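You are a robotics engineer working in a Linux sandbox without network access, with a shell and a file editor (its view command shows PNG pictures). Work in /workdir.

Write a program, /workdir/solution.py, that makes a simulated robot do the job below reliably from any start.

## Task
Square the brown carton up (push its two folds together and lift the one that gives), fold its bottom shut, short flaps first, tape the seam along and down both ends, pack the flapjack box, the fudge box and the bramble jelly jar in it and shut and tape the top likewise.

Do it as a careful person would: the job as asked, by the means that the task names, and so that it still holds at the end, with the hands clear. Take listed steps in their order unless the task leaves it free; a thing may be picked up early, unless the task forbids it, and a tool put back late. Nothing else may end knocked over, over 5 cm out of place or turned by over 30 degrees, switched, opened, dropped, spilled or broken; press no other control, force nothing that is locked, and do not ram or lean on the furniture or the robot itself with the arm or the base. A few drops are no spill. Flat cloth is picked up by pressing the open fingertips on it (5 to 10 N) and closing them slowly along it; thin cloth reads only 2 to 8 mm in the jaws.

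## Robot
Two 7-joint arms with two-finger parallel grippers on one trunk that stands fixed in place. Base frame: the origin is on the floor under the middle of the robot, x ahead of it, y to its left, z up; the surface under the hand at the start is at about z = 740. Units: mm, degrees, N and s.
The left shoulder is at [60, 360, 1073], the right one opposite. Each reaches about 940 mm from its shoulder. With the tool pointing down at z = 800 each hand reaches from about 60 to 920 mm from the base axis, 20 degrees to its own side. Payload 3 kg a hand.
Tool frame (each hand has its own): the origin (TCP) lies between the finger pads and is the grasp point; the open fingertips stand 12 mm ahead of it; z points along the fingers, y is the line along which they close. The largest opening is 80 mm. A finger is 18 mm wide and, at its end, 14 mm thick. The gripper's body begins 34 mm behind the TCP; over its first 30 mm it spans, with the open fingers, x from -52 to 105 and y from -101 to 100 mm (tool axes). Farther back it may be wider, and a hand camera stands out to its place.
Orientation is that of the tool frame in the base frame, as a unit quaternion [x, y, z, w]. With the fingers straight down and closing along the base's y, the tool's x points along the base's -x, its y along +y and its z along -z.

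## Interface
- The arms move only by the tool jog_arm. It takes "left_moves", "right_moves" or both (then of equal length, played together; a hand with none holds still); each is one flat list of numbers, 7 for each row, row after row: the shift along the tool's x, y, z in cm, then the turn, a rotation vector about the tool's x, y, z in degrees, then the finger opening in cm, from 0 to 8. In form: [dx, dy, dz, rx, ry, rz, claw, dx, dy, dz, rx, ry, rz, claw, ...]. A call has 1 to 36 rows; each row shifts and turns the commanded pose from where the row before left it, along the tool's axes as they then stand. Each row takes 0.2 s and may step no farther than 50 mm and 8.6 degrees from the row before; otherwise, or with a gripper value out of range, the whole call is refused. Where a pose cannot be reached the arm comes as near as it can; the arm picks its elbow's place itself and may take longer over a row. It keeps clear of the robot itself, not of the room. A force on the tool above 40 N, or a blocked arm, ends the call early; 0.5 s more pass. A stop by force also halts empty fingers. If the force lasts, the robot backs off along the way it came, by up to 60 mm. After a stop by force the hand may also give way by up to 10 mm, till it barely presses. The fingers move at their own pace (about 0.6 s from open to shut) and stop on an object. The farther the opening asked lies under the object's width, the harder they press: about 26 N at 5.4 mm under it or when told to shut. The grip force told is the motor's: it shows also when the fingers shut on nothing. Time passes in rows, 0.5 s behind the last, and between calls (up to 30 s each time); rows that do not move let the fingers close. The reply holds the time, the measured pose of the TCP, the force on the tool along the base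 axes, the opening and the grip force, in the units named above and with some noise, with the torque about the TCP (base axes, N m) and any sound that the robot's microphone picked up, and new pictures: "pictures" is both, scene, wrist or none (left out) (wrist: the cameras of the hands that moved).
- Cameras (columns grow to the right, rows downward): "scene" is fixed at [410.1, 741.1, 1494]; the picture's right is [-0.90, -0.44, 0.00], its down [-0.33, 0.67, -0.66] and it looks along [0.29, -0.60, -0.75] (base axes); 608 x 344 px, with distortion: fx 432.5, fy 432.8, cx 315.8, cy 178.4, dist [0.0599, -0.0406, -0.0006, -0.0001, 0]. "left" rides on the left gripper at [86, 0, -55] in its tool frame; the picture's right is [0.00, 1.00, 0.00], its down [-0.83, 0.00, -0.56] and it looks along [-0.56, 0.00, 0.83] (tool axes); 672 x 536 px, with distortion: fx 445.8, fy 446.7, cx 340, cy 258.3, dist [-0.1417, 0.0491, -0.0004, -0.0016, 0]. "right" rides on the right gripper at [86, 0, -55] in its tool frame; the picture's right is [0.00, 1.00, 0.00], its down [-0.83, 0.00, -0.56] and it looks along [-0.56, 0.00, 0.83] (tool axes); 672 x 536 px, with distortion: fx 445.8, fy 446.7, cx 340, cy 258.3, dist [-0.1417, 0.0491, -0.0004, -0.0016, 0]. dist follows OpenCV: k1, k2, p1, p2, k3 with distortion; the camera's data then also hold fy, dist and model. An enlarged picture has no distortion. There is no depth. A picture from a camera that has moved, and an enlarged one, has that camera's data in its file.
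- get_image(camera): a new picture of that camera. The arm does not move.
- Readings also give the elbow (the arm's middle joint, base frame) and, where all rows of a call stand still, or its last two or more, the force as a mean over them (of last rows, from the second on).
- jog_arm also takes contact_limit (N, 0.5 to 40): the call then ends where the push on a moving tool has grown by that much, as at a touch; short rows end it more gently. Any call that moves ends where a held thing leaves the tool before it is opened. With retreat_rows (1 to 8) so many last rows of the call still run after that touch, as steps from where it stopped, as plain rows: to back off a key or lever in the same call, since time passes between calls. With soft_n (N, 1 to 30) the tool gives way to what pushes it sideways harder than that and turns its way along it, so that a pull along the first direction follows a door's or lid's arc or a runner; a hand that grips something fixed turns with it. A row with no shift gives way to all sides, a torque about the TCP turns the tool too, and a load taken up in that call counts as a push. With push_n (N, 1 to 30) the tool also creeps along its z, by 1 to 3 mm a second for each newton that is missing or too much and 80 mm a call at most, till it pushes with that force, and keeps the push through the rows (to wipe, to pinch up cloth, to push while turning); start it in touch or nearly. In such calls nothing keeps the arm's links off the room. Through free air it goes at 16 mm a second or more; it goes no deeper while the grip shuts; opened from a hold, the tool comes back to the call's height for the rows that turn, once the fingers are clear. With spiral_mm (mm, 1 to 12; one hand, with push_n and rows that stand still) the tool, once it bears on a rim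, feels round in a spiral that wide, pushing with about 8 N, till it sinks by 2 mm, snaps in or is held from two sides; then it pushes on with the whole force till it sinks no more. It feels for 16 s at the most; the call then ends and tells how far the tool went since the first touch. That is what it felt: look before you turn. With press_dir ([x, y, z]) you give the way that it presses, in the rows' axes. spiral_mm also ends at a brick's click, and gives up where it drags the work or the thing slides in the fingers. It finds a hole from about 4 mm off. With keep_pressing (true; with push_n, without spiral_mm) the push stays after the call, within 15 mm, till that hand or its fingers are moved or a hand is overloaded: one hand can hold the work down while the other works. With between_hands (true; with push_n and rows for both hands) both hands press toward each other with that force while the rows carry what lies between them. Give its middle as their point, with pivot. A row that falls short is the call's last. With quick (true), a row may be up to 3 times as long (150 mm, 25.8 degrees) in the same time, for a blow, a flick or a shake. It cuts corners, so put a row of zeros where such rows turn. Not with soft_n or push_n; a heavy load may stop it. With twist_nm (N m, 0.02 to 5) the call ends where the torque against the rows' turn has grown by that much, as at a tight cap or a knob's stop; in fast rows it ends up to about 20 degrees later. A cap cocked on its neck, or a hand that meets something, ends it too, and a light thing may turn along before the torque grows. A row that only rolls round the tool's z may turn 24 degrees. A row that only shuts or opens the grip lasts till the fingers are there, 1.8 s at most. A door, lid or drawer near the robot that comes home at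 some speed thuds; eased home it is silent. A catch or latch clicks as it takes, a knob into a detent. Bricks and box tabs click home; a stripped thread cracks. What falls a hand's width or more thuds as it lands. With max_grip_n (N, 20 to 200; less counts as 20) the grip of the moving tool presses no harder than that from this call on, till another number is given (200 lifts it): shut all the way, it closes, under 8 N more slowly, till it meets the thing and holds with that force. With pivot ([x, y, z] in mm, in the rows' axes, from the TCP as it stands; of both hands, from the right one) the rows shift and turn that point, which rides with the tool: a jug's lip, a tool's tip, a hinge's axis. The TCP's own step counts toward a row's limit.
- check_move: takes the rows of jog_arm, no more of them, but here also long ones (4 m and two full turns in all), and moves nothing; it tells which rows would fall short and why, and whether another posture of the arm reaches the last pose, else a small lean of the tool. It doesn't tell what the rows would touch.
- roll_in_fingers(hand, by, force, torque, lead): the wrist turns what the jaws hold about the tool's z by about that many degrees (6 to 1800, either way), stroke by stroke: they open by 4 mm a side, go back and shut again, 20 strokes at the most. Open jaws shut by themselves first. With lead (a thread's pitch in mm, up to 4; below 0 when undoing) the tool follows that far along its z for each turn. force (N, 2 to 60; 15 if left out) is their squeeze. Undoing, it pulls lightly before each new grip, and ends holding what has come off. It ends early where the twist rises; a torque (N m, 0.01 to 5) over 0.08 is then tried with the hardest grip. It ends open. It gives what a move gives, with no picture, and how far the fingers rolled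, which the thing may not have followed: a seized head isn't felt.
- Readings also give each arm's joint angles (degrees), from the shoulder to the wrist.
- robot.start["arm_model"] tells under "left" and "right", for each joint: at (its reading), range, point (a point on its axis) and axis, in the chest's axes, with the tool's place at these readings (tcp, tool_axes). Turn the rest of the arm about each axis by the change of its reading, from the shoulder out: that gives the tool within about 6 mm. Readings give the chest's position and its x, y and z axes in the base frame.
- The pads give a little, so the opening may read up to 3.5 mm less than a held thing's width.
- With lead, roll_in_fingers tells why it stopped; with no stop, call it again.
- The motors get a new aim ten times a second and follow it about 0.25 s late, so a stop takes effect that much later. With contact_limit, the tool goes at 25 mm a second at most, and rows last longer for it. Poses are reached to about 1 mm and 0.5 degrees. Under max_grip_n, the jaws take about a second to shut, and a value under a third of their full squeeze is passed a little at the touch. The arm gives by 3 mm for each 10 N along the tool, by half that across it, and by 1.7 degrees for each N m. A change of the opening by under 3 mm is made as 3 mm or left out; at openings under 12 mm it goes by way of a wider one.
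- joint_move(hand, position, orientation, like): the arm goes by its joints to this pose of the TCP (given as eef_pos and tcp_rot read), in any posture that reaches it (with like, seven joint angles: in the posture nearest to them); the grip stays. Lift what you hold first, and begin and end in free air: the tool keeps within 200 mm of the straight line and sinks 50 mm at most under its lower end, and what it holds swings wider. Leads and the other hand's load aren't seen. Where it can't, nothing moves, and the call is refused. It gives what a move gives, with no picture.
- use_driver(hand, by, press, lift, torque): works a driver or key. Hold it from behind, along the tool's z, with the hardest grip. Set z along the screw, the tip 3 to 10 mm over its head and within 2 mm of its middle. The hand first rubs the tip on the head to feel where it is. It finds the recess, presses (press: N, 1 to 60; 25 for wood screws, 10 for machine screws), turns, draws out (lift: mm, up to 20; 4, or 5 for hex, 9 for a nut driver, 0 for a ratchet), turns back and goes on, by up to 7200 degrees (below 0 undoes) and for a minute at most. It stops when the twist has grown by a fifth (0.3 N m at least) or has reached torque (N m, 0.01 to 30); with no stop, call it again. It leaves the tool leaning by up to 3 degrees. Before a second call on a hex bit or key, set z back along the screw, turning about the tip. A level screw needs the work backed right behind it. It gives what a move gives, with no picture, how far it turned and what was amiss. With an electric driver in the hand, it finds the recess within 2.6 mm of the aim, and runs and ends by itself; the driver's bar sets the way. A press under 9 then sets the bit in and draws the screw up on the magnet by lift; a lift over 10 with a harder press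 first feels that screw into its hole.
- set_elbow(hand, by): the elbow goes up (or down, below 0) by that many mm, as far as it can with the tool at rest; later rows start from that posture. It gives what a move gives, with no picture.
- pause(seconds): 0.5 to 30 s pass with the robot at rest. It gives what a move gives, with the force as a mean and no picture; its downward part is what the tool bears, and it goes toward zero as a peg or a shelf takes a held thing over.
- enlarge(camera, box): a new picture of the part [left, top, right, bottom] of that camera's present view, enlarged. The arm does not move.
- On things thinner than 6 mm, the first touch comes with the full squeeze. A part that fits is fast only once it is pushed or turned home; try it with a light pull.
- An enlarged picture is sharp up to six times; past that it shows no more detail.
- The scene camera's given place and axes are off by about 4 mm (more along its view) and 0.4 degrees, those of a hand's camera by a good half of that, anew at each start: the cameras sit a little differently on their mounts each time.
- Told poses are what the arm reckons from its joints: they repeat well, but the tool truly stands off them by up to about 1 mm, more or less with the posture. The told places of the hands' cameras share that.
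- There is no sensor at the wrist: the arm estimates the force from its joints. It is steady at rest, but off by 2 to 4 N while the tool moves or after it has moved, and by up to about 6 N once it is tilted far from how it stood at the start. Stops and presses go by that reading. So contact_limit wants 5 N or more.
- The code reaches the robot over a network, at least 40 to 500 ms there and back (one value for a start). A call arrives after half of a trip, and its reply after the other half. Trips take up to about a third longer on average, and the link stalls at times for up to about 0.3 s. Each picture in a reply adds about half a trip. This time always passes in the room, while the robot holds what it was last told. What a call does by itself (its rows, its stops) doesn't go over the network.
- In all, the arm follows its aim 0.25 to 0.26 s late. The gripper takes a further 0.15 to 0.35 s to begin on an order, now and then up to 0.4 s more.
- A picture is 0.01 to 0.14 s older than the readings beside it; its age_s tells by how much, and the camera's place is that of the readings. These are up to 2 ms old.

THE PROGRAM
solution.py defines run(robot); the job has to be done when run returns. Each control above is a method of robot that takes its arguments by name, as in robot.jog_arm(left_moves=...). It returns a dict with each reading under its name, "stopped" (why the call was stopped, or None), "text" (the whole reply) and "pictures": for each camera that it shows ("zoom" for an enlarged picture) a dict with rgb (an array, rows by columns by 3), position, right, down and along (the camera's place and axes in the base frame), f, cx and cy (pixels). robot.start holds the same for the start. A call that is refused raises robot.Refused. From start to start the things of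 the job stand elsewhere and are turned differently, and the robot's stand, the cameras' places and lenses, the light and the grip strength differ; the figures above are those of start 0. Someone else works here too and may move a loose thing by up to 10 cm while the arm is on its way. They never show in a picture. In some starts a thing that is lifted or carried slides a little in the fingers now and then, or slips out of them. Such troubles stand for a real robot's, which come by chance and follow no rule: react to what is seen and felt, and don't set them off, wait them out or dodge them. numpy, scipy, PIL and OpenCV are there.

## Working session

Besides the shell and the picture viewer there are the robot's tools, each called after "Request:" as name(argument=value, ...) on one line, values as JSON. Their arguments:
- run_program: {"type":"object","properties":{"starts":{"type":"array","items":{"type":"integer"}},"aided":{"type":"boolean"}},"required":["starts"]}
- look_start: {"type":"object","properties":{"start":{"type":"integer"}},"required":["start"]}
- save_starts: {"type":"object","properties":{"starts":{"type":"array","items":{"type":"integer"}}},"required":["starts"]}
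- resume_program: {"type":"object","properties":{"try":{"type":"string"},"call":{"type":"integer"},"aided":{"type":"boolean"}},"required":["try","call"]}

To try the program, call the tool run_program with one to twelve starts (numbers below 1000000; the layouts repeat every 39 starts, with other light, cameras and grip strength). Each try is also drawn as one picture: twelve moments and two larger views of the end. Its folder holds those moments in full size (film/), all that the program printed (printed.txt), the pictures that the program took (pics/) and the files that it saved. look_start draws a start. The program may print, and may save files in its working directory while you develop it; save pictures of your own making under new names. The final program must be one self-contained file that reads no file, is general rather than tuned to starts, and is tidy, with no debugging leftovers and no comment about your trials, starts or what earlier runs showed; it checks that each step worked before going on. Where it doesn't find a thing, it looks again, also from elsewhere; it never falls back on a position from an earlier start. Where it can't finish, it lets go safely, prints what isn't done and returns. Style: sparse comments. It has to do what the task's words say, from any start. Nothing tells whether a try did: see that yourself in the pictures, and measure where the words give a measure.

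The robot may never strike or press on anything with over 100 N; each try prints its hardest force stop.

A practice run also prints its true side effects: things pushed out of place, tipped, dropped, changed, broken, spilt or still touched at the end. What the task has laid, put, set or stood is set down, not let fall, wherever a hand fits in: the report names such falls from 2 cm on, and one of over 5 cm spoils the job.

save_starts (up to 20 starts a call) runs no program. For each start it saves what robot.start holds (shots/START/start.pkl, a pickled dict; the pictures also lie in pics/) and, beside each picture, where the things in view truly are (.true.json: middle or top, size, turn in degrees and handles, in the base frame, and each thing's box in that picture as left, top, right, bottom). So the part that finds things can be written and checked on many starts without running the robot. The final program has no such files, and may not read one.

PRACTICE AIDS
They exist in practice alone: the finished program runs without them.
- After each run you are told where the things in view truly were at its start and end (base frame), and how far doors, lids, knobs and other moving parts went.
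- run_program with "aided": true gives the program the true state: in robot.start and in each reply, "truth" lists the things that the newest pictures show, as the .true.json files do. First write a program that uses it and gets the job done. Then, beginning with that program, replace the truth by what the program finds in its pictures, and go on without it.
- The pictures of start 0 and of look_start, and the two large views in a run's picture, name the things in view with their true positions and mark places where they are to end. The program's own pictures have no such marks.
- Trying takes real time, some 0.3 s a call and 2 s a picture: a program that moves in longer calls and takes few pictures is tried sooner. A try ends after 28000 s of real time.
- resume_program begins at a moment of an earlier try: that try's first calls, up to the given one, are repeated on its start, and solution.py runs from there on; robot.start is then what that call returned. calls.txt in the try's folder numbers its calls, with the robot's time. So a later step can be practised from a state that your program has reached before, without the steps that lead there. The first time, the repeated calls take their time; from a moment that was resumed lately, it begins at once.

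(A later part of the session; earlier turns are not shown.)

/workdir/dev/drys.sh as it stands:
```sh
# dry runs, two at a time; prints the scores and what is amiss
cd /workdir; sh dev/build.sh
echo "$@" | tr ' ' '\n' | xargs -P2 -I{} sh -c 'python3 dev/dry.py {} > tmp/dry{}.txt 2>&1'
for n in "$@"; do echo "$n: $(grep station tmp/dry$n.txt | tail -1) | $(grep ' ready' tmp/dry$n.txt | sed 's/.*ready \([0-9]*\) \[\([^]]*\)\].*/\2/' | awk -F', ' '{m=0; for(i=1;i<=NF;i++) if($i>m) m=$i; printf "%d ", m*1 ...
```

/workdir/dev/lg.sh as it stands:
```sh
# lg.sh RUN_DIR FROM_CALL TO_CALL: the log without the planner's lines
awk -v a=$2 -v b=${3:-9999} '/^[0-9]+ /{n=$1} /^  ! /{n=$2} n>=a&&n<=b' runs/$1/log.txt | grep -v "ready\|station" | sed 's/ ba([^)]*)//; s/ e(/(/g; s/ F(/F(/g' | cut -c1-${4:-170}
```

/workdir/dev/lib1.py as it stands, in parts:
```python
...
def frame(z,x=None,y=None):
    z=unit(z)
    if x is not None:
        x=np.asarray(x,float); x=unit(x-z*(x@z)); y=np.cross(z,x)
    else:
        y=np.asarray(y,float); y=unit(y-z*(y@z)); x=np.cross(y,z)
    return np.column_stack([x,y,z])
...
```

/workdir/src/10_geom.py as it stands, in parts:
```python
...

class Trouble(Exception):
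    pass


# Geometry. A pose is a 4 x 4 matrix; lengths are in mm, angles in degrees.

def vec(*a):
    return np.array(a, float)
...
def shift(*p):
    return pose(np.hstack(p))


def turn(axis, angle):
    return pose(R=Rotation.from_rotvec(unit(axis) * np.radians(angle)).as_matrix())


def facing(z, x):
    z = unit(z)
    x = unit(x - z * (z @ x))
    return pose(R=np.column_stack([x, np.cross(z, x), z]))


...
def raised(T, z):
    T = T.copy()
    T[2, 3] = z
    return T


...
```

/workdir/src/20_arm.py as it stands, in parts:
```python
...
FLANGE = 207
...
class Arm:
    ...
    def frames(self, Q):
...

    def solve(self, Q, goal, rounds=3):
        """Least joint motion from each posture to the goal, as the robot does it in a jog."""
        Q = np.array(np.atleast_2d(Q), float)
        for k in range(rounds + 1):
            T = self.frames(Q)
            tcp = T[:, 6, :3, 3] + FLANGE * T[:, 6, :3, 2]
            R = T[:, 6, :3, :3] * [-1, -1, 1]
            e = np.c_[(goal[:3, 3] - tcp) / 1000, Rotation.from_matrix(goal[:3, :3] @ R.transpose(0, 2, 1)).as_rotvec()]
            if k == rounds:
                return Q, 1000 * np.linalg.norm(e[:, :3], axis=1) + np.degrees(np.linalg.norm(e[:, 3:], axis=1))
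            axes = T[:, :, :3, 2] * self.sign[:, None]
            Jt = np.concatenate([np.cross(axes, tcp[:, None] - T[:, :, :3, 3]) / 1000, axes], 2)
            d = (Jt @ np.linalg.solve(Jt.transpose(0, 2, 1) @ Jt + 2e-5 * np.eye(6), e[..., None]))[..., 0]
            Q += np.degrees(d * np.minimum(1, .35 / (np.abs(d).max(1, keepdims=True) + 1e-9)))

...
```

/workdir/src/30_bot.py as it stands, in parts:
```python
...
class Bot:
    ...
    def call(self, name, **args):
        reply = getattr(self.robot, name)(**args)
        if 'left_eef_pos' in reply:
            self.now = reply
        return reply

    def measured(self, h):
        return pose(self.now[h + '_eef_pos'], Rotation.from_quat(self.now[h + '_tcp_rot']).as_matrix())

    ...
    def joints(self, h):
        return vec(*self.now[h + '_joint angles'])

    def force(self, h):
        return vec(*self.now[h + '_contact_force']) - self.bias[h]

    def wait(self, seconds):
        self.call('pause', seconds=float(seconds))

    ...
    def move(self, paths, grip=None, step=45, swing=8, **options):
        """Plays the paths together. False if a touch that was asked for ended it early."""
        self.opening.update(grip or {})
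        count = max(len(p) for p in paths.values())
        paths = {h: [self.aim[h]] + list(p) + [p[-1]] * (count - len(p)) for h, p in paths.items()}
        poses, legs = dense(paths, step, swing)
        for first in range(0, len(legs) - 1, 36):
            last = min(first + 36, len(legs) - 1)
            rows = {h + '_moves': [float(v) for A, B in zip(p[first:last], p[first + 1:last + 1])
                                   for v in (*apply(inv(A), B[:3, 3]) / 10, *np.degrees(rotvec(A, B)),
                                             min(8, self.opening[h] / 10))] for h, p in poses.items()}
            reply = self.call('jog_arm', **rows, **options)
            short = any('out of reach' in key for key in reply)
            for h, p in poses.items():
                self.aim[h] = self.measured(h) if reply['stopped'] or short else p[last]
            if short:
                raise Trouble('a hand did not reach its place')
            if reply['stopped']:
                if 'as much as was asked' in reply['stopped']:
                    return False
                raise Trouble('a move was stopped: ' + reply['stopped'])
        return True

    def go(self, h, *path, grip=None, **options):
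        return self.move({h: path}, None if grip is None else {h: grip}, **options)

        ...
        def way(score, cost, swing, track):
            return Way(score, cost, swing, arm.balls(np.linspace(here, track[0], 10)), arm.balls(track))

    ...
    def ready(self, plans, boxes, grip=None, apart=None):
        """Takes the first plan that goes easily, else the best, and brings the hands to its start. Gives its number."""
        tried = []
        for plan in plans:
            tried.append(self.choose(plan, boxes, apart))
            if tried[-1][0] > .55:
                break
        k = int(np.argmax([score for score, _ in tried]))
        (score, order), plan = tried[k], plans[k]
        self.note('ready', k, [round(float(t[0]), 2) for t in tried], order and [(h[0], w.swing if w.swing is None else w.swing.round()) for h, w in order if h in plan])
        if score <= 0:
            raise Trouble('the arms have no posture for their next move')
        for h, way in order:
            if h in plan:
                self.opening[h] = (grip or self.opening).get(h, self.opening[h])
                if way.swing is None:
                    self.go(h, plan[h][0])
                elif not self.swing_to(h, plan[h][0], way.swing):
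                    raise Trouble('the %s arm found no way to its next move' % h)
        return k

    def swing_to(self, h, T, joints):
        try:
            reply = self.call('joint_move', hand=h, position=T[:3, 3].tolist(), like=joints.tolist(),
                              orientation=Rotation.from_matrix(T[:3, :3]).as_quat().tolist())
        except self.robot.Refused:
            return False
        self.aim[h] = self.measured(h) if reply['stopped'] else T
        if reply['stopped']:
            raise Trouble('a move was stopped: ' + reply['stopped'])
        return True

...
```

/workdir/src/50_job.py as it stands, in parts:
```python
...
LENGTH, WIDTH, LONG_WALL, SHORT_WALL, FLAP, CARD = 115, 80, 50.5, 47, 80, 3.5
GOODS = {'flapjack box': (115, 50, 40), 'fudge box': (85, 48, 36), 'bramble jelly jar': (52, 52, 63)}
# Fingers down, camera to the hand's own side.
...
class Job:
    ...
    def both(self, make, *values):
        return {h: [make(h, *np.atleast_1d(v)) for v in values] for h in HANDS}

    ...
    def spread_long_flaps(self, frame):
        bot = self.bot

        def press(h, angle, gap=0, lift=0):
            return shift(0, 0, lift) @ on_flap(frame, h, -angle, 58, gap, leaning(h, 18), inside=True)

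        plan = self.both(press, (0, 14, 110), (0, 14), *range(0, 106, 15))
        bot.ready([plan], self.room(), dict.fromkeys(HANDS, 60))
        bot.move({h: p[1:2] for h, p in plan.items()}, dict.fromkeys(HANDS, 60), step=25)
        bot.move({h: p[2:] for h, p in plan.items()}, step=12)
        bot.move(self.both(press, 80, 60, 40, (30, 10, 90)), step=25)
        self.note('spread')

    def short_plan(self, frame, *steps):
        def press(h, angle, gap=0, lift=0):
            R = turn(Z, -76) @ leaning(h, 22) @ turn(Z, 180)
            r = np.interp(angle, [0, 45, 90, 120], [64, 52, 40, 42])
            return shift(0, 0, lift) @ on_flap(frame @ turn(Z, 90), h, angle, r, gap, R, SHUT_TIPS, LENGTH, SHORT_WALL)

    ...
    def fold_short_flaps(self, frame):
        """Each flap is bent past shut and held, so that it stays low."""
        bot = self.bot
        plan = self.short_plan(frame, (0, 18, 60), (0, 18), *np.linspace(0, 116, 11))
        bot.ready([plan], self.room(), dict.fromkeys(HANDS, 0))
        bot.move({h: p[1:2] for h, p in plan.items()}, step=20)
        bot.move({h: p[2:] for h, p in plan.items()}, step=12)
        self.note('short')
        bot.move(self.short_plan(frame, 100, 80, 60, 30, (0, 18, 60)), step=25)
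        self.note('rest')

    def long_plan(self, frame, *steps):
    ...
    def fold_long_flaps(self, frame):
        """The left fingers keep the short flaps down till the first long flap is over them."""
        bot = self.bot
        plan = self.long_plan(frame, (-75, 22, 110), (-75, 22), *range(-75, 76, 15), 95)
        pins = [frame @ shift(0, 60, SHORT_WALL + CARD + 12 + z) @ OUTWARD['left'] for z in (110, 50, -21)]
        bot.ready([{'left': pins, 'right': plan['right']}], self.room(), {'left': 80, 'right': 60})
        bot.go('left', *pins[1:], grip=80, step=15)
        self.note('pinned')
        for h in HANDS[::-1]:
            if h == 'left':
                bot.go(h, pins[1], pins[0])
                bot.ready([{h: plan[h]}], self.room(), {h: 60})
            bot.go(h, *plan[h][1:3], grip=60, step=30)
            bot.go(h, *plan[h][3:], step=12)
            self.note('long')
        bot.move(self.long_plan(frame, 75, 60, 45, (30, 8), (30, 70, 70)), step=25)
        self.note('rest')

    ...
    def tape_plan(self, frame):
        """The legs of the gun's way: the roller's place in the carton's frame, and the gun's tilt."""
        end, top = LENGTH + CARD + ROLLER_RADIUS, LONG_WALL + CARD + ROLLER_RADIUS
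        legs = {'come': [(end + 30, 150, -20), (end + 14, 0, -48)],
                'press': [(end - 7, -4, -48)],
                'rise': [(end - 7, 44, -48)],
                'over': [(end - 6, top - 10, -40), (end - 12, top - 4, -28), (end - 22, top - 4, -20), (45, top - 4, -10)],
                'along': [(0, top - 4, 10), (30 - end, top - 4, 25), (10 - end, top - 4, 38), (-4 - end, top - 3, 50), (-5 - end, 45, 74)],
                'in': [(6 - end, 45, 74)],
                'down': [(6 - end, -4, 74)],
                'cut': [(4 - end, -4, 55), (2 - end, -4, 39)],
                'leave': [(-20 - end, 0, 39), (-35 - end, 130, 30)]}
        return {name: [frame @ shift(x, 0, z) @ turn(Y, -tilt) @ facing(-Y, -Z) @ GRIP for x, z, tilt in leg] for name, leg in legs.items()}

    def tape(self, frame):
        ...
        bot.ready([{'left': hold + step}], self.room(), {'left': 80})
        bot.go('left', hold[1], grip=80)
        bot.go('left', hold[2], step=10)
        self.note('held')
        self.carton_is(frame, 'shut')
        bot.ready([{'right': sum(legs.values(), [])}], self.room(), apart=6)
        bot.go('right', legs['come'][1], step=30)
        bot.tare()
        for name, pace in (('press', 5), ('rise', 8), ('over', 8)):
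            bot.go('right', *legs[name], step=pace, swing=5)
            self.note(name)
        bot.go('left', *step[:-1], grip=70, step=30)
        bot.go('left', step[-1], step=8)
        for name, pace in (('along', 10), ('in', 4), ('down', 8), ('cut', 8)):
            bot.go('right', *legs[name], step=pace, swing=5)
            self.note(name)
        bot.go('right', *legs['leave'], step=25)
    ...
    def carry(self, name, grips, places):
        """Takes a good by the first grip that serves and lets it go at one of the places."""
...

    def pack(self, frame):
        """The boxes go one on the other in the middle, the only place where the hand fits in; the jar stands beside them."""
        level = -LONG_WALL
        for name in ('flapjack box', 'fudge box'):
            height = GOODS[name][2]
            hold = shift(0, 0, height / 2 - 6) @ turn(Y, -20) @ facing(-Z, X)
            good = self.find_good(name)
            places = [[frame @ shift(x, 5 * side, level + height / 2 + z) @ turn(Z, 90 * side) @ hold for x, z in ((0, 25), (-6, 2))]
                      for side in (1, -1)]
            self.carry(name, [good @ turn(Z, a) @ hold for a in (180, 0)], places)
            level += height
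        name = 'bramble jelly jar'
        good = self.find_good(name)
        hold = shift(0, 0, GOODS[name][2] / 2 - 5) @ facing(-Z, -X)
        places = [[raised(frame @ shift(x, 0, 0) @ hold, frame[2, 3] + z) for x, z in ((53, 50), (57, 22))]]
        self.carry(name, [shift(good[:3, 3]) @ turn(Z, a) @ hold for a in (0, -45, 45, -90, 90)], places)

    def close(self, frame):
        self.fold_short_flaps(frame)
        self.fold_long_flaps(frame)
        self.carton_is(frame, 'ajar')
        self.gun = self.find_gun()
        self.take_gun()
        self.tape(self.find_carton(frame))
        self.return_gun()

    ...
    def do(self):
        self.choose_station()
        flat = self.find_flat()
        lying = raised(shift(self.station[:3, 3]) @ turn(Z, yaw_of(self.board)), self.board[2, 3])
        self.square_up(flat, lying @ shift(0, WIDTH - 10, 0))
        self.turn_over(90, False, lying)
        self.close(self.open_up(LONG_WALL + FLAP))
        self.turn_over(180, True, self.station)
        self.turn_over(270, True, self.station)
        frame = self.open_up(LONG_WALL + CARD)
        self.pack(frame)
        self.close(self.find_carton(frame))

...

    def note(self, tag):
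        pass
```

```bash
cd /workdir && sh dev/lg.sh 043_start1 26 | cut -c1-150; sh dev/lg.sh 043_start13 26 | cut -c1-150; tail -4 runs/043_start13/log.txt | cut -c1-200;  grep -A3 "^6[0-9] \|^59" runs/043_start1/log.txt | grep ready; sed -n '57,66p' runs/043_start1/calls.txt | cut -c1-120
```

```text
27 100s short l(-1,0,3)F(-1,0,6) r(1,0,5)F(4,-1,6) | br(-6,88,131) 162.0 90 bbf=-53 fbf=-53 lbf=100 lw=89
28 102s rest l(0,0,0)F(2,0,-4) r(0,0,0)F(2,0,-1) | br(-6,88,131) 162.0 90 bbf=-53 fbf=-53 lbf=50 lw=90
31 115s pinned l(0,0,3)F(2,0,5) r(0,-1,1)F(0,0,-2) | br(13,79,131) 161.0 90 bbf=-53 fbf=-53 lbf=86 lw=88
33 122s long l(0,-2,2)F(1,-3,2) r(1,0,3)F(3,2,4) | br(13,77,131) 161.0 90 bbf=90 btf=2 fbf=-54 lbf=90 lw=88
37 131s long l(-1,-2,3)F(2,-2,5) r(1,0,3)F(2,2,4) | br(11,78,131) 161.0 90 bbf=90 btf=1 fbf=90 lbf=90 lw=89
38 134s rest l(1,0,0)F(3,-1,-4) r(0,-2,1)F(1,1,0) | br(8,76,131) 162.0 90 bbf=44 btf=1 fbf=37 lbf=86 lw=90
43 145s gun 22.0 25.0 l(0,0,0)F(3,-1,-2) r(1,0,-1)F(1,0,-5) | br(8,76,131) 162.0 90 bbf=44 btf=1 fbf=37 lbf=86 lw=90
    carton off (18,-7,0) -0.3
46 152s held l(0,0,6)F(3,-1,11) r(-1,0,0)F(2,0,-4) | br(8,77,131) 162.0 90 bbf=89 fbf=89 ftf=2 lbf=90 lw=90
49 160s press l(0,0,5)F(-2,1,1) r(2,-2,1)F(7,-2,1) | br(7,77,131) 161.0 90 bbf=90 fbf=90 ftf=2 lbf=90 lw=90
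  ! 50 jog_arm  {'heard': 'rip'}
50 162s rise l(-1,1,5)F(-2,2,0) r(1,-2,0)F(4,-1,0) | br(7,77,131) 161.0 90 bbf=90 fbf=90 ftf=2 lbf=90 lw=90
  ! 51 jog_arm  {'heard': 'rip'}
51 168s over l(-1,1,5)F(-4,3,0) r(3,-3,7)F(10,-5,16) | br(7,78,131) 162.0 90 bbf=90 fbf=90 ftf=2 lbf=90 lw=90
  ! 52 jog_arm  {'heard': 'snap, thud, thud'}
55 186s along l(-1,0,1)F(0,0,-13) r(0,0,-1)F(0,0,3) | br(-349,188,-603) -166.0 89 bbf=90 fbf=90 ftf=2 lbf=90 lw=90
56 187s in l(-1,0,1)F(0,0,-13) r(0,0,-1)F(1,0,2) | br(-349,188,-603) -166.0 89 bbf=90 fbf=90 ftf=2 lbf=90 lw=90
57 189s down l(-1,0,1)F(0,0,-13) r(1,0,0)F(1,0,2) | br(-349,188,-603) -166.0 89 bbf=90 fbf=90 ftf=2 lbf=90 lw=90
58 193s cut l(0,0,1)F(0,0,-13) r(1,0,0)F(1,0,3) | br(-349,188,-603) -166.0 89 bbf=90 fbf=90 ftf=2 lbf=90 lw=90
60 196s taped l(0,0,2)F(2,-2,-13) r(1,0,0)F(1,2,2) | br(-348,188,-604) -166.0 89 bbf=90 fbf=90 ftf=2 lbf=90 lw=90
66 210s gun back l(0,0,1)F(1,-1,-11) r(0,0,-1)F(2,0,4) | br(-348,189,-604) -166.0 89 bbf=90 fbf=90 ftf=2 lbf=90 lw=90
    carton off (-173,-8,0) 66.6
  File "solution.py", line 700, in do   File "solution.py", line 707, in turn_over   File "solution.py", line 788, in t_carton <run_path>.Trouble: car
end call 66 real 404 s
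27 111s short l(-1,0,3)F(-3,0,9) r(1,-1,5)F(1,0,9) | br(-32,87,131) 161.0 90 bbf=-53 fbf=-53 lbf=101 lw=89 rbf=105
28 113s rest l(-1,1,1)F(0,-1,0) r(0,-1,0)F(0,1,1) | br(-32,87,131) 161.0 90 bbf=-53 fbf=-53 lbf=51 lw=89 rbf=53
31 126s pinned l(-1,0,3)F(-3,1,11) r(0,-1,1)F(1,1,1) | br(-15,79,131) 159.0 90 bbf=-53 fbf=-53 lbf=90 lw=88 rbf=111
33 132s long l(-1,-1,3)F(-2,-2,9) r(1,0,4)F(1,2,7) | br(-15,78,131) 159.0 90 bbf=90 btf=1 fbf=-53 lbf=90 lw=88 rbf=111
37 142s long l(-1,-2,4)F(-1,-1,8) r(1,0,4)F(2,2,6) | br(-15,77,131) 159.0 90 bbf=90 btf=1 fbf=90 lbf=90 lw=88 rbf=90
38 145s rest l(0,0,0)F(0,-2,-1) r(1,-2,1)F(1,0,2) | br(-18,76,131) 161.0 90 bbf=46 btf=1 fbf=36 lbf=88 lw=88 rbf=88
43 156s gun 22.0 28.9 l(0,0,0)F(1,-2,-1) r(0,-1,-1)F(1,0,-2) | br(-18,77,131) 161.0 90 bbf=46 btf=1 fbf=36 lbf=88 lw=88 rbf=88
    carton off (15,-5,0) -1.8
46 163s held l(0,-1,6)F(0,-2,15) r(0,0,0)F(1,1,-2) | br(-18,77,131) 161.0 90 bbf=90 fbf=89 ftf=1 lbf=90 lw=88 rbf=90
end call 47 real 279 s
46 163s held l e(0,-1,6) F(0,-2,15) r e(0,0,0) F(1,1,-2) | br(-18,77,131) ba(-76,-76,131) 161.0 90 bbf=90 fbf=89 ftf=1 lbf=90 lw=88 rbf=90
    ready 0 [0.88] [('r', array([ 31.,  47., -28.,  67., 137.,  69.,  83.]))]
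  File "solution.py", line 663, in close   File "solution.py", line 603, in tape   File "solution.py", line 332, in ready <run_path>.Trouble: the right arm found no way to its next move
end call 47 real 279 s
    ready 0 [1.0] [('r', array([ 30.,   8., -27., 111.,   3.,  78.,  -3.]))]
57 189.1 s jog_arm
58 192.8 s jog_arm
59 194.9 s jog_arm
60 196.3 s jog_arm
61 201.4 s joint_move
62 204.0 s jog_arm
63 205.5 s jog_arm
64 206.7 s jog_arm
65 207.8 s pause
66 209.9 s jog_arm
```

View /workdir/runs/043_start1/film.png

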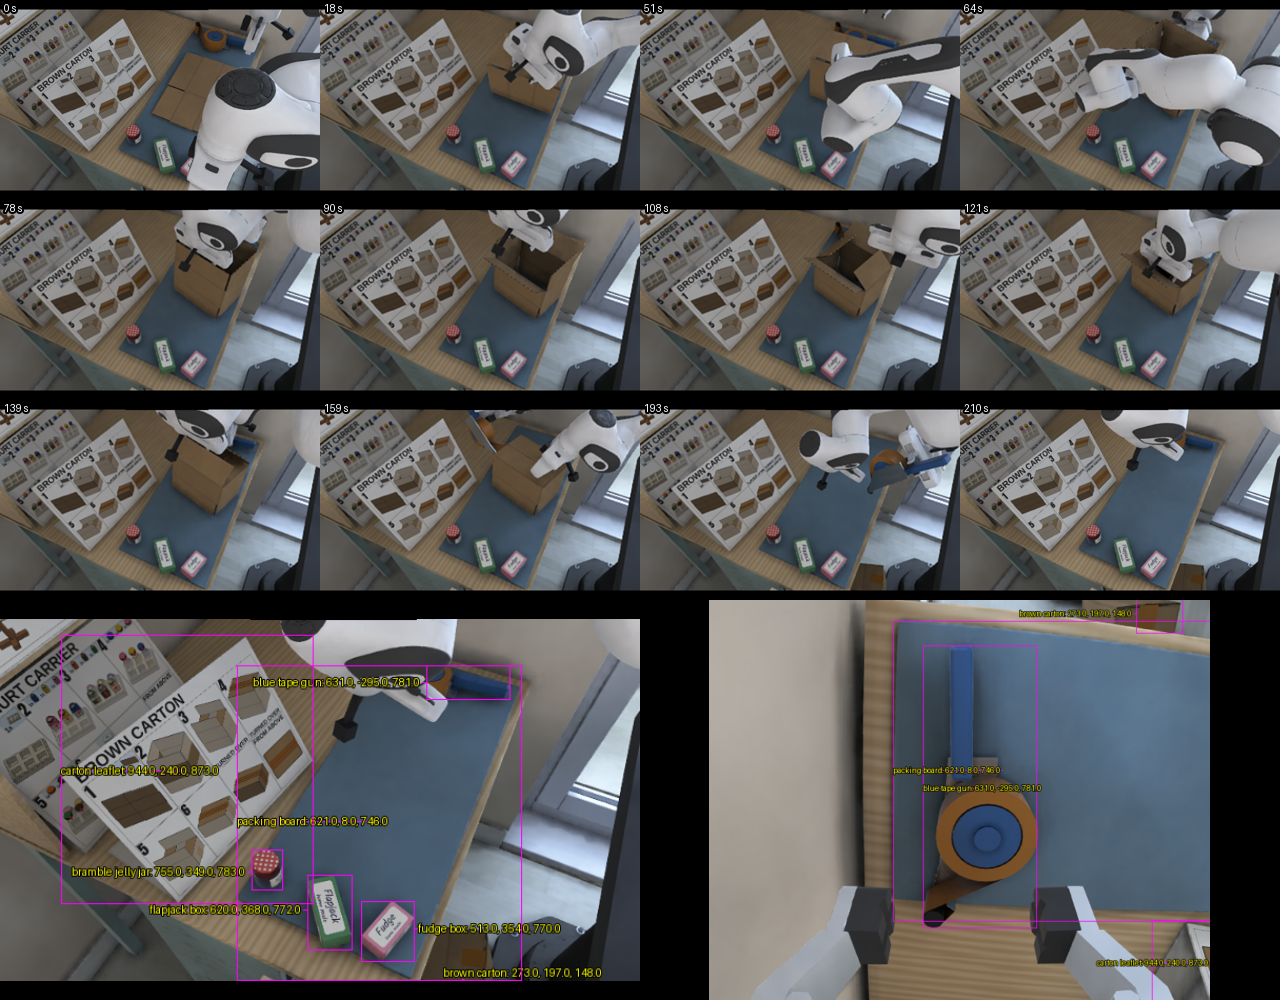

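```bash
cd /workdir
python3 - <<'EOF'
s=open('src/50_job.py').read()
s=s.replace("[64, 52, 40, 42])","[64, 52, 42, 48])").replace("*np.linspace(0, 116, 11))","*np.linspace(0, 120, 11))")
s=s.replace("""        self.note('short')
""","""        self.note('short')
        bot.wait(4)
""")
s=s.replace("""        bot.move(self.both(press, 80""","""        bot.wait(3)
        bot.move(self.both(press, 80""")
s=s.replace("""        bot.move(self.long_plan(frame, 75""","""        bot.wait(3)
        bot.move(self.long_plan(frame, 75""")
s=s.replace("""                'rise': [(end - 7, 44, -48)],
                'over': [(end - 6, top - 10, -40), (end - 12, top - 4, -28), (end - 22, top - 4, -20), (45, top - 4, -10)],
                'along': [(0, top - 4, 10), (30 - end, top - 4, 25), (10 - end, top - 4, 38), (-4 - end, top - 3, 50), (-5 - end, 45, 74)],
""","""                'rise': [(end - 7, 46, -48)],
                'over': [(end, 57, -42), (end + 1, top + 4, -28), (end - 15, top + 4, -5), (end - 16, top - 5, -3), (45, top - 5, 3)],
                'along': [(0, top - 5, 10), (30 - end, top - 5, 20), (14 - end, top - 5, 28), (-4 - end, top - 3, 50), (-5 - end, 45, 74)],
""")
s=s.replace("""        for name, pace in (('press', 5), ('rise', 8), ('over', 8)):""","""        for name, pace in (('press', 5), ('rise', 8), ('over', 8)):""")
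open('src/50_job.py','w').write(s)
s=open('src/30_bot.py').read()
a=s.index("    def swing_to"); b=s.index("    def note(")
s=s[:a]+'''    def swing_to(self, h, T, joints, splits=2):
        """A swing that the robot refuses is made in halves."""
        try:
            reply = self.call('joint_move', hand=h, position=T[:3, 3].tolist(), like=joints.tolist(),
                              orientation=Rotation.from_matrix(T[:3, :3]).as_quat().tolist())
        except self.robot.Refused as refusal:
            self.note('refused', str(refusal)[:300])
            if not splits:
                raise Trouble('the %s arm found no way to its next move' % h) from None
            halfway = (self.joints(h) + joints) / 2
            self.swing_to(h, self.arm[h].tool(halfway), halfway, splits - 1)
            return self.swing_to(h, T, joints, splits - 1)
        self.aim[h] = self.measured(h) if reply['stopped'] else T
        self.check(reply)

    def check(self, reply):
        if reply['stopped']:
            raise (Dropped if 'left the tool' in reply['stopped'] else Trouble)('a move was ' + reply['stopped'].split(';')[0])

'''+s[b:]
s=s.replace('''                elif not self.swing_to(h, plan[h][0], way.swing):
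                    raise Trouble('the %s arm found no way to its next move' % h)
''','''                else:
                    self.swing_to(h, plan[h][0], way.swing)
''')
s=s.replace('''            if reply['stopped']:
                if 'as much as was asked' in reply['stopped']:
                    return False
                raise Trouble('a move was stopped: ' + reply['stopped'])
''','''            if 'as much as was asked' in (reply['stopped'] or ''):
                return False
            self.check(reply)
''')
open('src/30_bot.py','w').write(s)
s=open('src/20_arm.py').read()
s=s.replace('''    def solve(self''','''    def tool(self, q):
        return self.frames(q)[0, 6] @ shift(0, 0, FLANGE) @ turn(Z, 180)

    def solve(self''')
open('src/20_arm.py','w').write(s)
s=open('src/10_geom.py').read()
s=s.replace('''class Trouble(Exception):
    pass
''','''class Trouble(Exception):
    pass


class Dropped(Trouble):
    pass
''')
open('src/10_geom.py','w').write(s)
s=open('src/50_job.py').read()
a=s.index("    def pack("); b=s.index("    def close(")
s=s[:a]+'''    def pack(self, frame, name):
        """The boxes go one on the other in the middle, the only place where the hand fits in; the jar stands beside them."""
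        good, height = self.find_good(name), GOODS[name][2]
        if name == JAR:
            hold = shift(0, 0, height / 2 - 5) @ facing(-Z, -X)
            places = [[raised(frame @ shift(x, 0, 0) @ hold, frame[2, 3] + z) for x, z in ((53, 50), (57, 22))]]
            return self.carry(name, [shift(good[:3, 3]) @ turn(Z, a) @ hold for a in (0, -45, 45, -90, 90)], places)
        level = -LONG_WALL + (GOODS[FLAPJACK][2] if name == FUDGE else 0)
        hold = shift(0, 0, height / 2 - 6) @ turn(Y, -20) @ facing(-Z, X)
        places = [[frame @ shift(x, 5 * side, level + height / 2 + z) @ turn(Z, 90 * side) @ hold for x, z in ((0, 25), (-6, 2))]
                  for side in (1, -1)]
        self.carry(name, [good @ turn(Z, a) @ hold for a in (180, 0)], places)

    def pack_all(self, frame, names=GOODS):
        for name in names:
            for attempt in range(3):
                try:
                    self.pack(frame, name)
                    break
                except Dropped:
                    self.bot.go('left', shift(0, 0, 120) @ self.bot.aim['left'], grip=80)

'''+s[b:]
s=s.replace("        self.pack(frame)\n","        self.pack_all(frame)\n")
s=s.replace("GOODS = {'flapjack box': (115, 50, 40), 'fudge box': (85, 48, 36), 'bramble jelly jar': (52, 52, 63)}","FLAPJACK, FUDGE, JAR = 'flapjack box', 'fudge box', 'bramble jelly jar'\nGOODS = {FLAPJACK: (115, 50, 40), FUDGE: (85, 48, 36), JAR: (52, 52, 63)}")
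open('src/50_job.py','w').write(s)
EOF
sh dev/drys.sh 30 13
```

```text
30:     station -30 10 -18 0.98 | 10 7 10 3 10 10 10 10 10 10 9 6 10 10 10 8 10 10 10 10 10 10 3 10 10 10 10 9 10 
  ?? call 28 arm gap 12 bad 0 (27,24)
  ?? call 130 arm gap 12 bad 0 (24,27)
13:     station -58 10 -18 0.50 | 10 7 10 3 10 10 10 10 8 10 8 6 10 10 8 8 6 9 10 10 9 10 3 10 10 10 10 5 10 
  ?? call 28 arm gap 12 bad 0 (27,24)
  ?? call 130 arm gap 12 bad 0 (24,27)
```

Request:
run_program(starts=[30,1,13], aided=true)

```text
start 30: the program ran to its end; ended at 516 s after 179 calls; force stops 0; side effects: none; picture: runs/044_start30/film.png
truly, at the start (base frame, mm): brown carton middle [632.0, 126.0, 754.0], turned -90.0 degrees; flapjack box middle [642.0, 387.0, 772.0], turned 146.0 degrees; brown carton inside top [587.0, 126.0, 835.0], turned -90.0 degrees; fudge box middle [484.0, 296.0, 770.0], turned 45.0 degrees; bramble jelly jar middle [773.0, 326.0, 783.0], turned 125.0 degrees; brown carton back wall middle [632.0, -34.0, 763.0], turned to 178.0 degrees (shut 90.0, open 0.0); brown carton back bottom flap middle [541.0, -34.0, 763.0], turned to 0.0 degrees (shut 90.0, open 0.0); brown carton back top flap middle [723.0, -34.0, 763.0], turned to 0.0 degrees (shut 90.0, open 0.0); packing board middle [632.0, 26.0, 746.0], turned -90.0 degrees; brown carton front bottom flap middle [541.0, 126.0, 754.0], turned to 0.0 degrees (shut 90.0, open 0.0); brown carton left wall middle [632.0, 161.0, 760.0], turned to 2.0 degrees (shut 90.0, open 0.0); brown carton front top flap middle [723.0, 126.0, 754.0], turned to 0.0 degrees (shut 90.0, open 0.0); brown carton left bottom flap middle [545.0, 161.0, 760.0], turned to 0.0 degrees (shut 90.0, open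 0.0); brown carton left top flap middle [719.0, 161.0, 760.0], turned to 0.0 degrees (shut 90.0, open 0.0); blue tape gun middle [636.0, -277.0, 781.0], turned 5.0 degrees; apple middle [398.0, 754.0, 827.0], turned -160.0 degrees
truly, at the end (base frame, mm): brown carton middle [622.0, 115.0, 804.0], turned -17.0 degrees; flapjack box middle [596.0, 43.0, 775.0], turned -104.0 degrees; fudge box middle [597.0, 42.0, 813.0], turned -105.0 degrees; bramble jelly jar middle [657.0, 21.0, 791.0], turned 110.0 degrees; brown carton front top flap middle [610.0, 76.0, 855.0], turned to 90.0 degrees (shut 90.0, open 0.0); brown carton left top flap middle [529.0, 59.0, 851.0], turned to 89.7 degrees (shut 90.0, open 0.0); brown carton right top flap middle [674.0, 13.0, 851.0], turned to 89.7 degrees (shut 90.0, open 0.0); brown carton back top flap middle [592.0, -4.0, 855.0], turned to 89.9 degrees (shut 90.0, open 0.0); brown carton left wall middle [489.0, 70.0, 804.0], turned to 87.9 degrees (shut 90.0, open 0.0); brown carton front bottom flap middle [610.0, 76.0, 754.0], turned to 90.0 degrees (shut 90.0, open 0.0); brown carton right wall middle [713.0, 2.0, 804.0], turned to 87.9 degrees (shut 90.0, open 0.0); blue tape gun middle [638.0, -281.0, 781.0], turned 5.0 degrees; brown carton left bottom flap middle [529.0, 59.0, 757.0], turned to 89.7 degrees (shut 90.0, open 0.0); brown carton back wall middle [580.0, -43.0, 804.0], turned to 92.1 degrees (shut 90.0, open 0.0); packing board middle [632.0, 26.0, 746.0], turned -90.0 degrees; brown carton back bottom flap middle [592.0, -4.0, 754.0], turned to 90.0 degrees (shut 90.0, open 0.0)
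truly, parts that move: brown carton back wall turns from 90 (shut) to 0 (open) degrees: 178 at the start, 46.6 to 178 on the way, 92.1 at the end; brown carton back bottom flap turns from 90 (shut) to 0 (open) degrees: 0 at the start, -105.8 to 90.4 on the way, 90 at the end; brown carton back top flap turns from 90 (shut) to 0 (open) degrees: 0 at the start, -103.9 to 90 on the way, 89.9 at the end; brown carton front bottom flap turns from 90 (shut) to 0 (open) degrees: 0 at the start, -105.7 to 90.3 on the way, 90 at the end; brown carton left wall turns from 90 (shut) to 0 (open) degrees: 2 at the start, 2 to 133.4 on the way, 87.9 at the end; brown carton front top flap turns from 90 (shut) to 0 (open) degrees: 0 at the start, -103.7 to 90 on the way, 90 at the end; brown carton left bottom flap turns from 90 (shut) to 0 (open) degrees: 0 at the start, 0 to 110.3 on the way, 89.7 at the end; brown carton left top flap turns from 90 (shut) to 0 (open) degrees: 0 at the start, 0 to 109.6 on the way, 89.7 at the end

start 1: the program ran to its end; ended at 493 s after 176 calls; force stops 0; side effects: none; picture: runs/044_start1/film.png
truly, at the start (base frame, mm): brown carton middle [620.0, 108.0, 754.0], turned -90.0 degrees; flapjack box middle [620.0, 368.0, 772.0], turned 131.0 degrees; brown carton inside top [576.0, 107.0, 835.0], turned -90.0 degrees; fudge box middle [513.0, 354.0, 770.0], turned -106.0 degrees; bramble jelly jar middle [755.0, 349.0, 783.0], turned -71.0 degrees; brown carton back bottom flap middle [530.0, -53.0, 763.0], turned to 0.0 degrees (shut 90.0, open 0.0); brown carton back wall middle [622.0, -52.0, 763.0], turned to 178.0 degrees (shut 90.0, open 0.0); brown carton front bottom flap middle [529.0, 107.0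, 754.0], turned to 0.0 degrees (shut 90.0, open 0.0); packing board middle [621.0, 8.0, 746.0], turned -90.0 degrees; brown carton left bottom flap middle [533.0, 142.0, 760.0], turned to 0.0 degrees (shut 90.0, open 0.0); brown carton back top flap middle [713.0, -51.0, 763.0], turned to 0.0 degrees (shut 90.0, open 0.0); brown carton left wall middle [620.0, 143.0, 760.0], turned to 2.0 degrees (shut 90.0, open 0.0); blue tape gun middle [627.0, -295.0, 781.0], turned 5.0 degrees; brown carton front top flap middle [712.0, 108.0, 754.0], turned to 0.0 degrees (shut 90.0, open 0.0); brown carton left top flap middle [708.0, 144.0, 760.0], turned to 0.0 degrees (shut 90.0, open 0.0); fruit bowl middle [350.0, 789.0, 817.0], turned 180.0 degrees
truly, at the end (base frame, mm): brown carton middle [614.0, 99.0, 804.0], turned -18.0 degrees; flapjack box middle [588.0, 28.0, 775.0], turned -106.0 degrees; fudge box middle [588.0, 27.0, 813.0], turned -106.0 degrees; bramble jelly jar middle [646.0, 4.0, 791.0], turned -87.0 degrees; brown carton front top flap middle [601.0, 60.0, 855.0], turned to 90.0 degrees (shut 90.0, open 0.0); brown carton left top flap middle [519.0, 45.0, 851.0], turned to 89.7 degrees (shut 90.0, open 0.0); brown carton right top flap middle [663.0, -5.0, 851.0], turned to 89.7 degrees (shut 90.0, open 0.0); brown carton back top flap middle [582.0, -20.0, 855.0], turned to 89.9 degrees (shut 90.0, open 0.0); brown carton left wall middle [480.0, 56.0, 804.0], turned to 87.8 degrees (shut 90.0, open 0.0); brown carton front bottom flap middle [601.0, 60.0, 754.0], turned to 90.0 degrees (shut 90.0, open 0.0); brown carton right wall middle [703.0, -16.0, 804.0], turned to 87.8 degrees (shut 90.0, open 0.0); blue tape gun middle [630.0, -294.0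, 781.0], turned 5.0 degrees; brown carton left bottom flap middle [519.0, 45.0, 757.0], turned to 89.7 degrees (shut 90.0, open 0.0); brown carton back wall middle [569.0, -59.0, 804.0], turned to 92.2 degrees (shut 90.0, open 0.0); packing board middle [621.0, 8.0, 746.0], turned -90.0 degrees; brown carton back bottom flap middle [582.0, -20.0, 754.0], turned to 90.0 degrees (shut 90.0, open 0.0)
truly, parts that move: brown carton back bottom flap turns from 90 (shut) to 0 (open) degrees: 0 at the start, -105.3 to 90.3 on the way, 90 at the end; brown carton back wall turns from 90 (shut) to 0 (open) degrees: 178 at the start, 46.9 to 178 on the way, 92.2 at the end; brown carton front bottom flap turns from 90 (shut) to 0 (open) degrees: 0 at the start, -105.6 to 90.3 on the way, 90 at the end; brown carton left bottom flap turns from 90 (shut) to 0 (open) degrees: 0 at the start, 0 to 109.9 on the way, 89.7 at the end; brown carton back top flap turns from 90 (shut) to 0 (open) degrees: 0 at the start, -103.9 to 90 on the way, 89.9 at the end; brown carton left wall turns from 90 (shut) to 0 (open) degrees: 2 at the start, 2 to 133.1 on the way, 87.8 at the end; brown carton front top flap turns from 90 (shut) to 0 (open) degrees: 0 at the start, -103.7 to 90 on the way, 90 at the end; brown carton left top flap turns from 90 (shut) to 0 (open) degrees: 0 at the start, 0 to 108.5 on the way, 89.7 at the end

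start 13: the program ran to its end; ended at 451 s after 155 calls; force stops 0; side effects: treat box back top is still touched; treat box front top is still touched; treat gun is still touched; picture: runs/044_start13/film.png
truly, at the start (base frame, mm): brown carton middle [679.0, 151.0, 754.0], turned -90.0 degrees; flapjack box middle [609.0, 433.0, 772.0], turned 30.0 degrees; brown carton inside top [634.0, 151.0, 835.0], turned -90.0 degrees; fudge box middle [561.0, 316.0, 770.0], turned -77.0 degrees; bramble jelly jar middle [809.0, 404.0, 783.0], turned 106.0 degrees; brown carton back bottom flap middle [588.0, -10.0, 763.0], turned to 0.0 degrees (shut 90.0, open 0.0); brown carton right bottom flap middle [593.0, -45.0, 757.0], turned to -0.0 degrees (shut 90.0, open 0.0); brown carton back wall middle [680.0, -9.0, 763.0], turned to 178.0 degrees (shut 90.0, open 0.0); packing board middle [679.0, 51.0, 746.0], turned -90.0 degrees; brown carton front bottom flap middle [587.0, 150.0, 754.0], turned to 0.0 degrees (shut 90.0, open 0.0); brown carton left bottom flap middle [591.0, 185.0, 760.0], turned to 0.0 degrees (shut 90.0, open 0.0); brown carton back top flap middle [771.0, -8.0, 763.0], turned to 0.0 degrees (shut 90.0, open 0.0); brown carton left wall middle [678.0, 186.0, 760.0], turned to 2.0 degrees (shut 90.0, open 0.0); brown carton front top flap middle [770.0, 151.0, 754.0], turned to 0.0 degrees (shut 90.0, open 0.0); brown carton left top flap middle [766.0, 187.0, 760.0], turned to 0.0 degrees (shut 90.0, open 0.0); blue tape gun middle [685.0, -252.0, 781.0], turned 5.0 degrees
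truly, at the end (base frame, mm): brown carton middle [640.0, 135.0, 804.0], turned -16.0 degrees; flapjack box middle [616.0, 64.0, 775.0], turned -104.0 degrees; brown carton inside top [618.0, 56.0, 760.0], turned -16.0 degrees; fudge box middle [615.0, 68.0, 813.0], turned -106.0 degrees; bramble jelly jar middle [675.0, 47.0, 791.0], turned 91.0 degrees; brown carton left top flap middle [547.0, 77.0, 851.0], turned to 89.6 degrees (shut 90.0, open 0.0); blue tape gun middle [689.0, -252.0, 1041.0], turned 5.0 degrees; brown carton front top flap middle [629.0, 96.0, 857.0], turned to 87.1 degrees (shut 90.0, open 0.0); brown carton back top flap middle [611.0, 16.0, 857.0], turned to 86.9 degrees (shut 90.0, open 0.0); brown carton left wall middle [507.0, 87.0, 804.0], turned to 88.4 degrees (shut 90.0, open 0.0); brown carton left bottom flap middle [547.0, 77.0, 757.0], turned to 89.7 degrees (shut 90.0, open 0.0); brown carton back wall middle [600.0, -24.0, 804.0], turned to 91.6 degrees (shut 90.0, open 0.0); brown carton right top flap middle [693.0, 34.0, 851.0], turned to 89.6 degrees (shut 90.0, open 0.0); brown carton front bottom flap middle [629.0, 96.0, 754.0], turned to 90.0 degrees (shut 90.0, open 0.0); brown carton back bottom flap middle [611.0, 16.0, 754.0], turned to 90.0 degrees (shut 90.0, open 0.0); packing board middle [679.0, 51.0, 746.0], turned -90.0 degrees
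truly, parts that move: brown carton back bottom flap turns from 90 (shut) to 0 (open) degrees: 0 at the start, -105.6 to 90.3 on the way, 90 at the end; brown carton right bottom flap turns from 90 (shut) to 0 (open) degrees: -0 at the start, -0 to 112.3 on the way, 89.7 at the end; brown carton back wall turns from 90 (shut) to 0 (open) degrees: 178 at the start, 47 to 178 on the way, 91.6 at the end; brown carton front bottom flap turns from 90 (shut) to 0 (open) degrees: 0 at the start, -105.4 to 90.3 on the way, 90 at the end; brown carton left bottom flap turns from 90 (shut) to 0 (open) degrees: 0 at the start, 0 to 109.6 on the way, 89.7 at the end; brown carton back top flap turns from 90 (shut) to 0 (open) degrees: 0 at the start, -104.3 to 88.3 on the way, 86.9 at the end; brown carton left wall turns from 90 (shut) to 0 (open) degrees: 2 at the start, 2 to 133 on the way, 88.4 at the end; brown carton front top flap turns from 90 (shut) to 0 (open) degrees: 0 at the start, -103.8 to 88 on the way, 87.1 at the end
```

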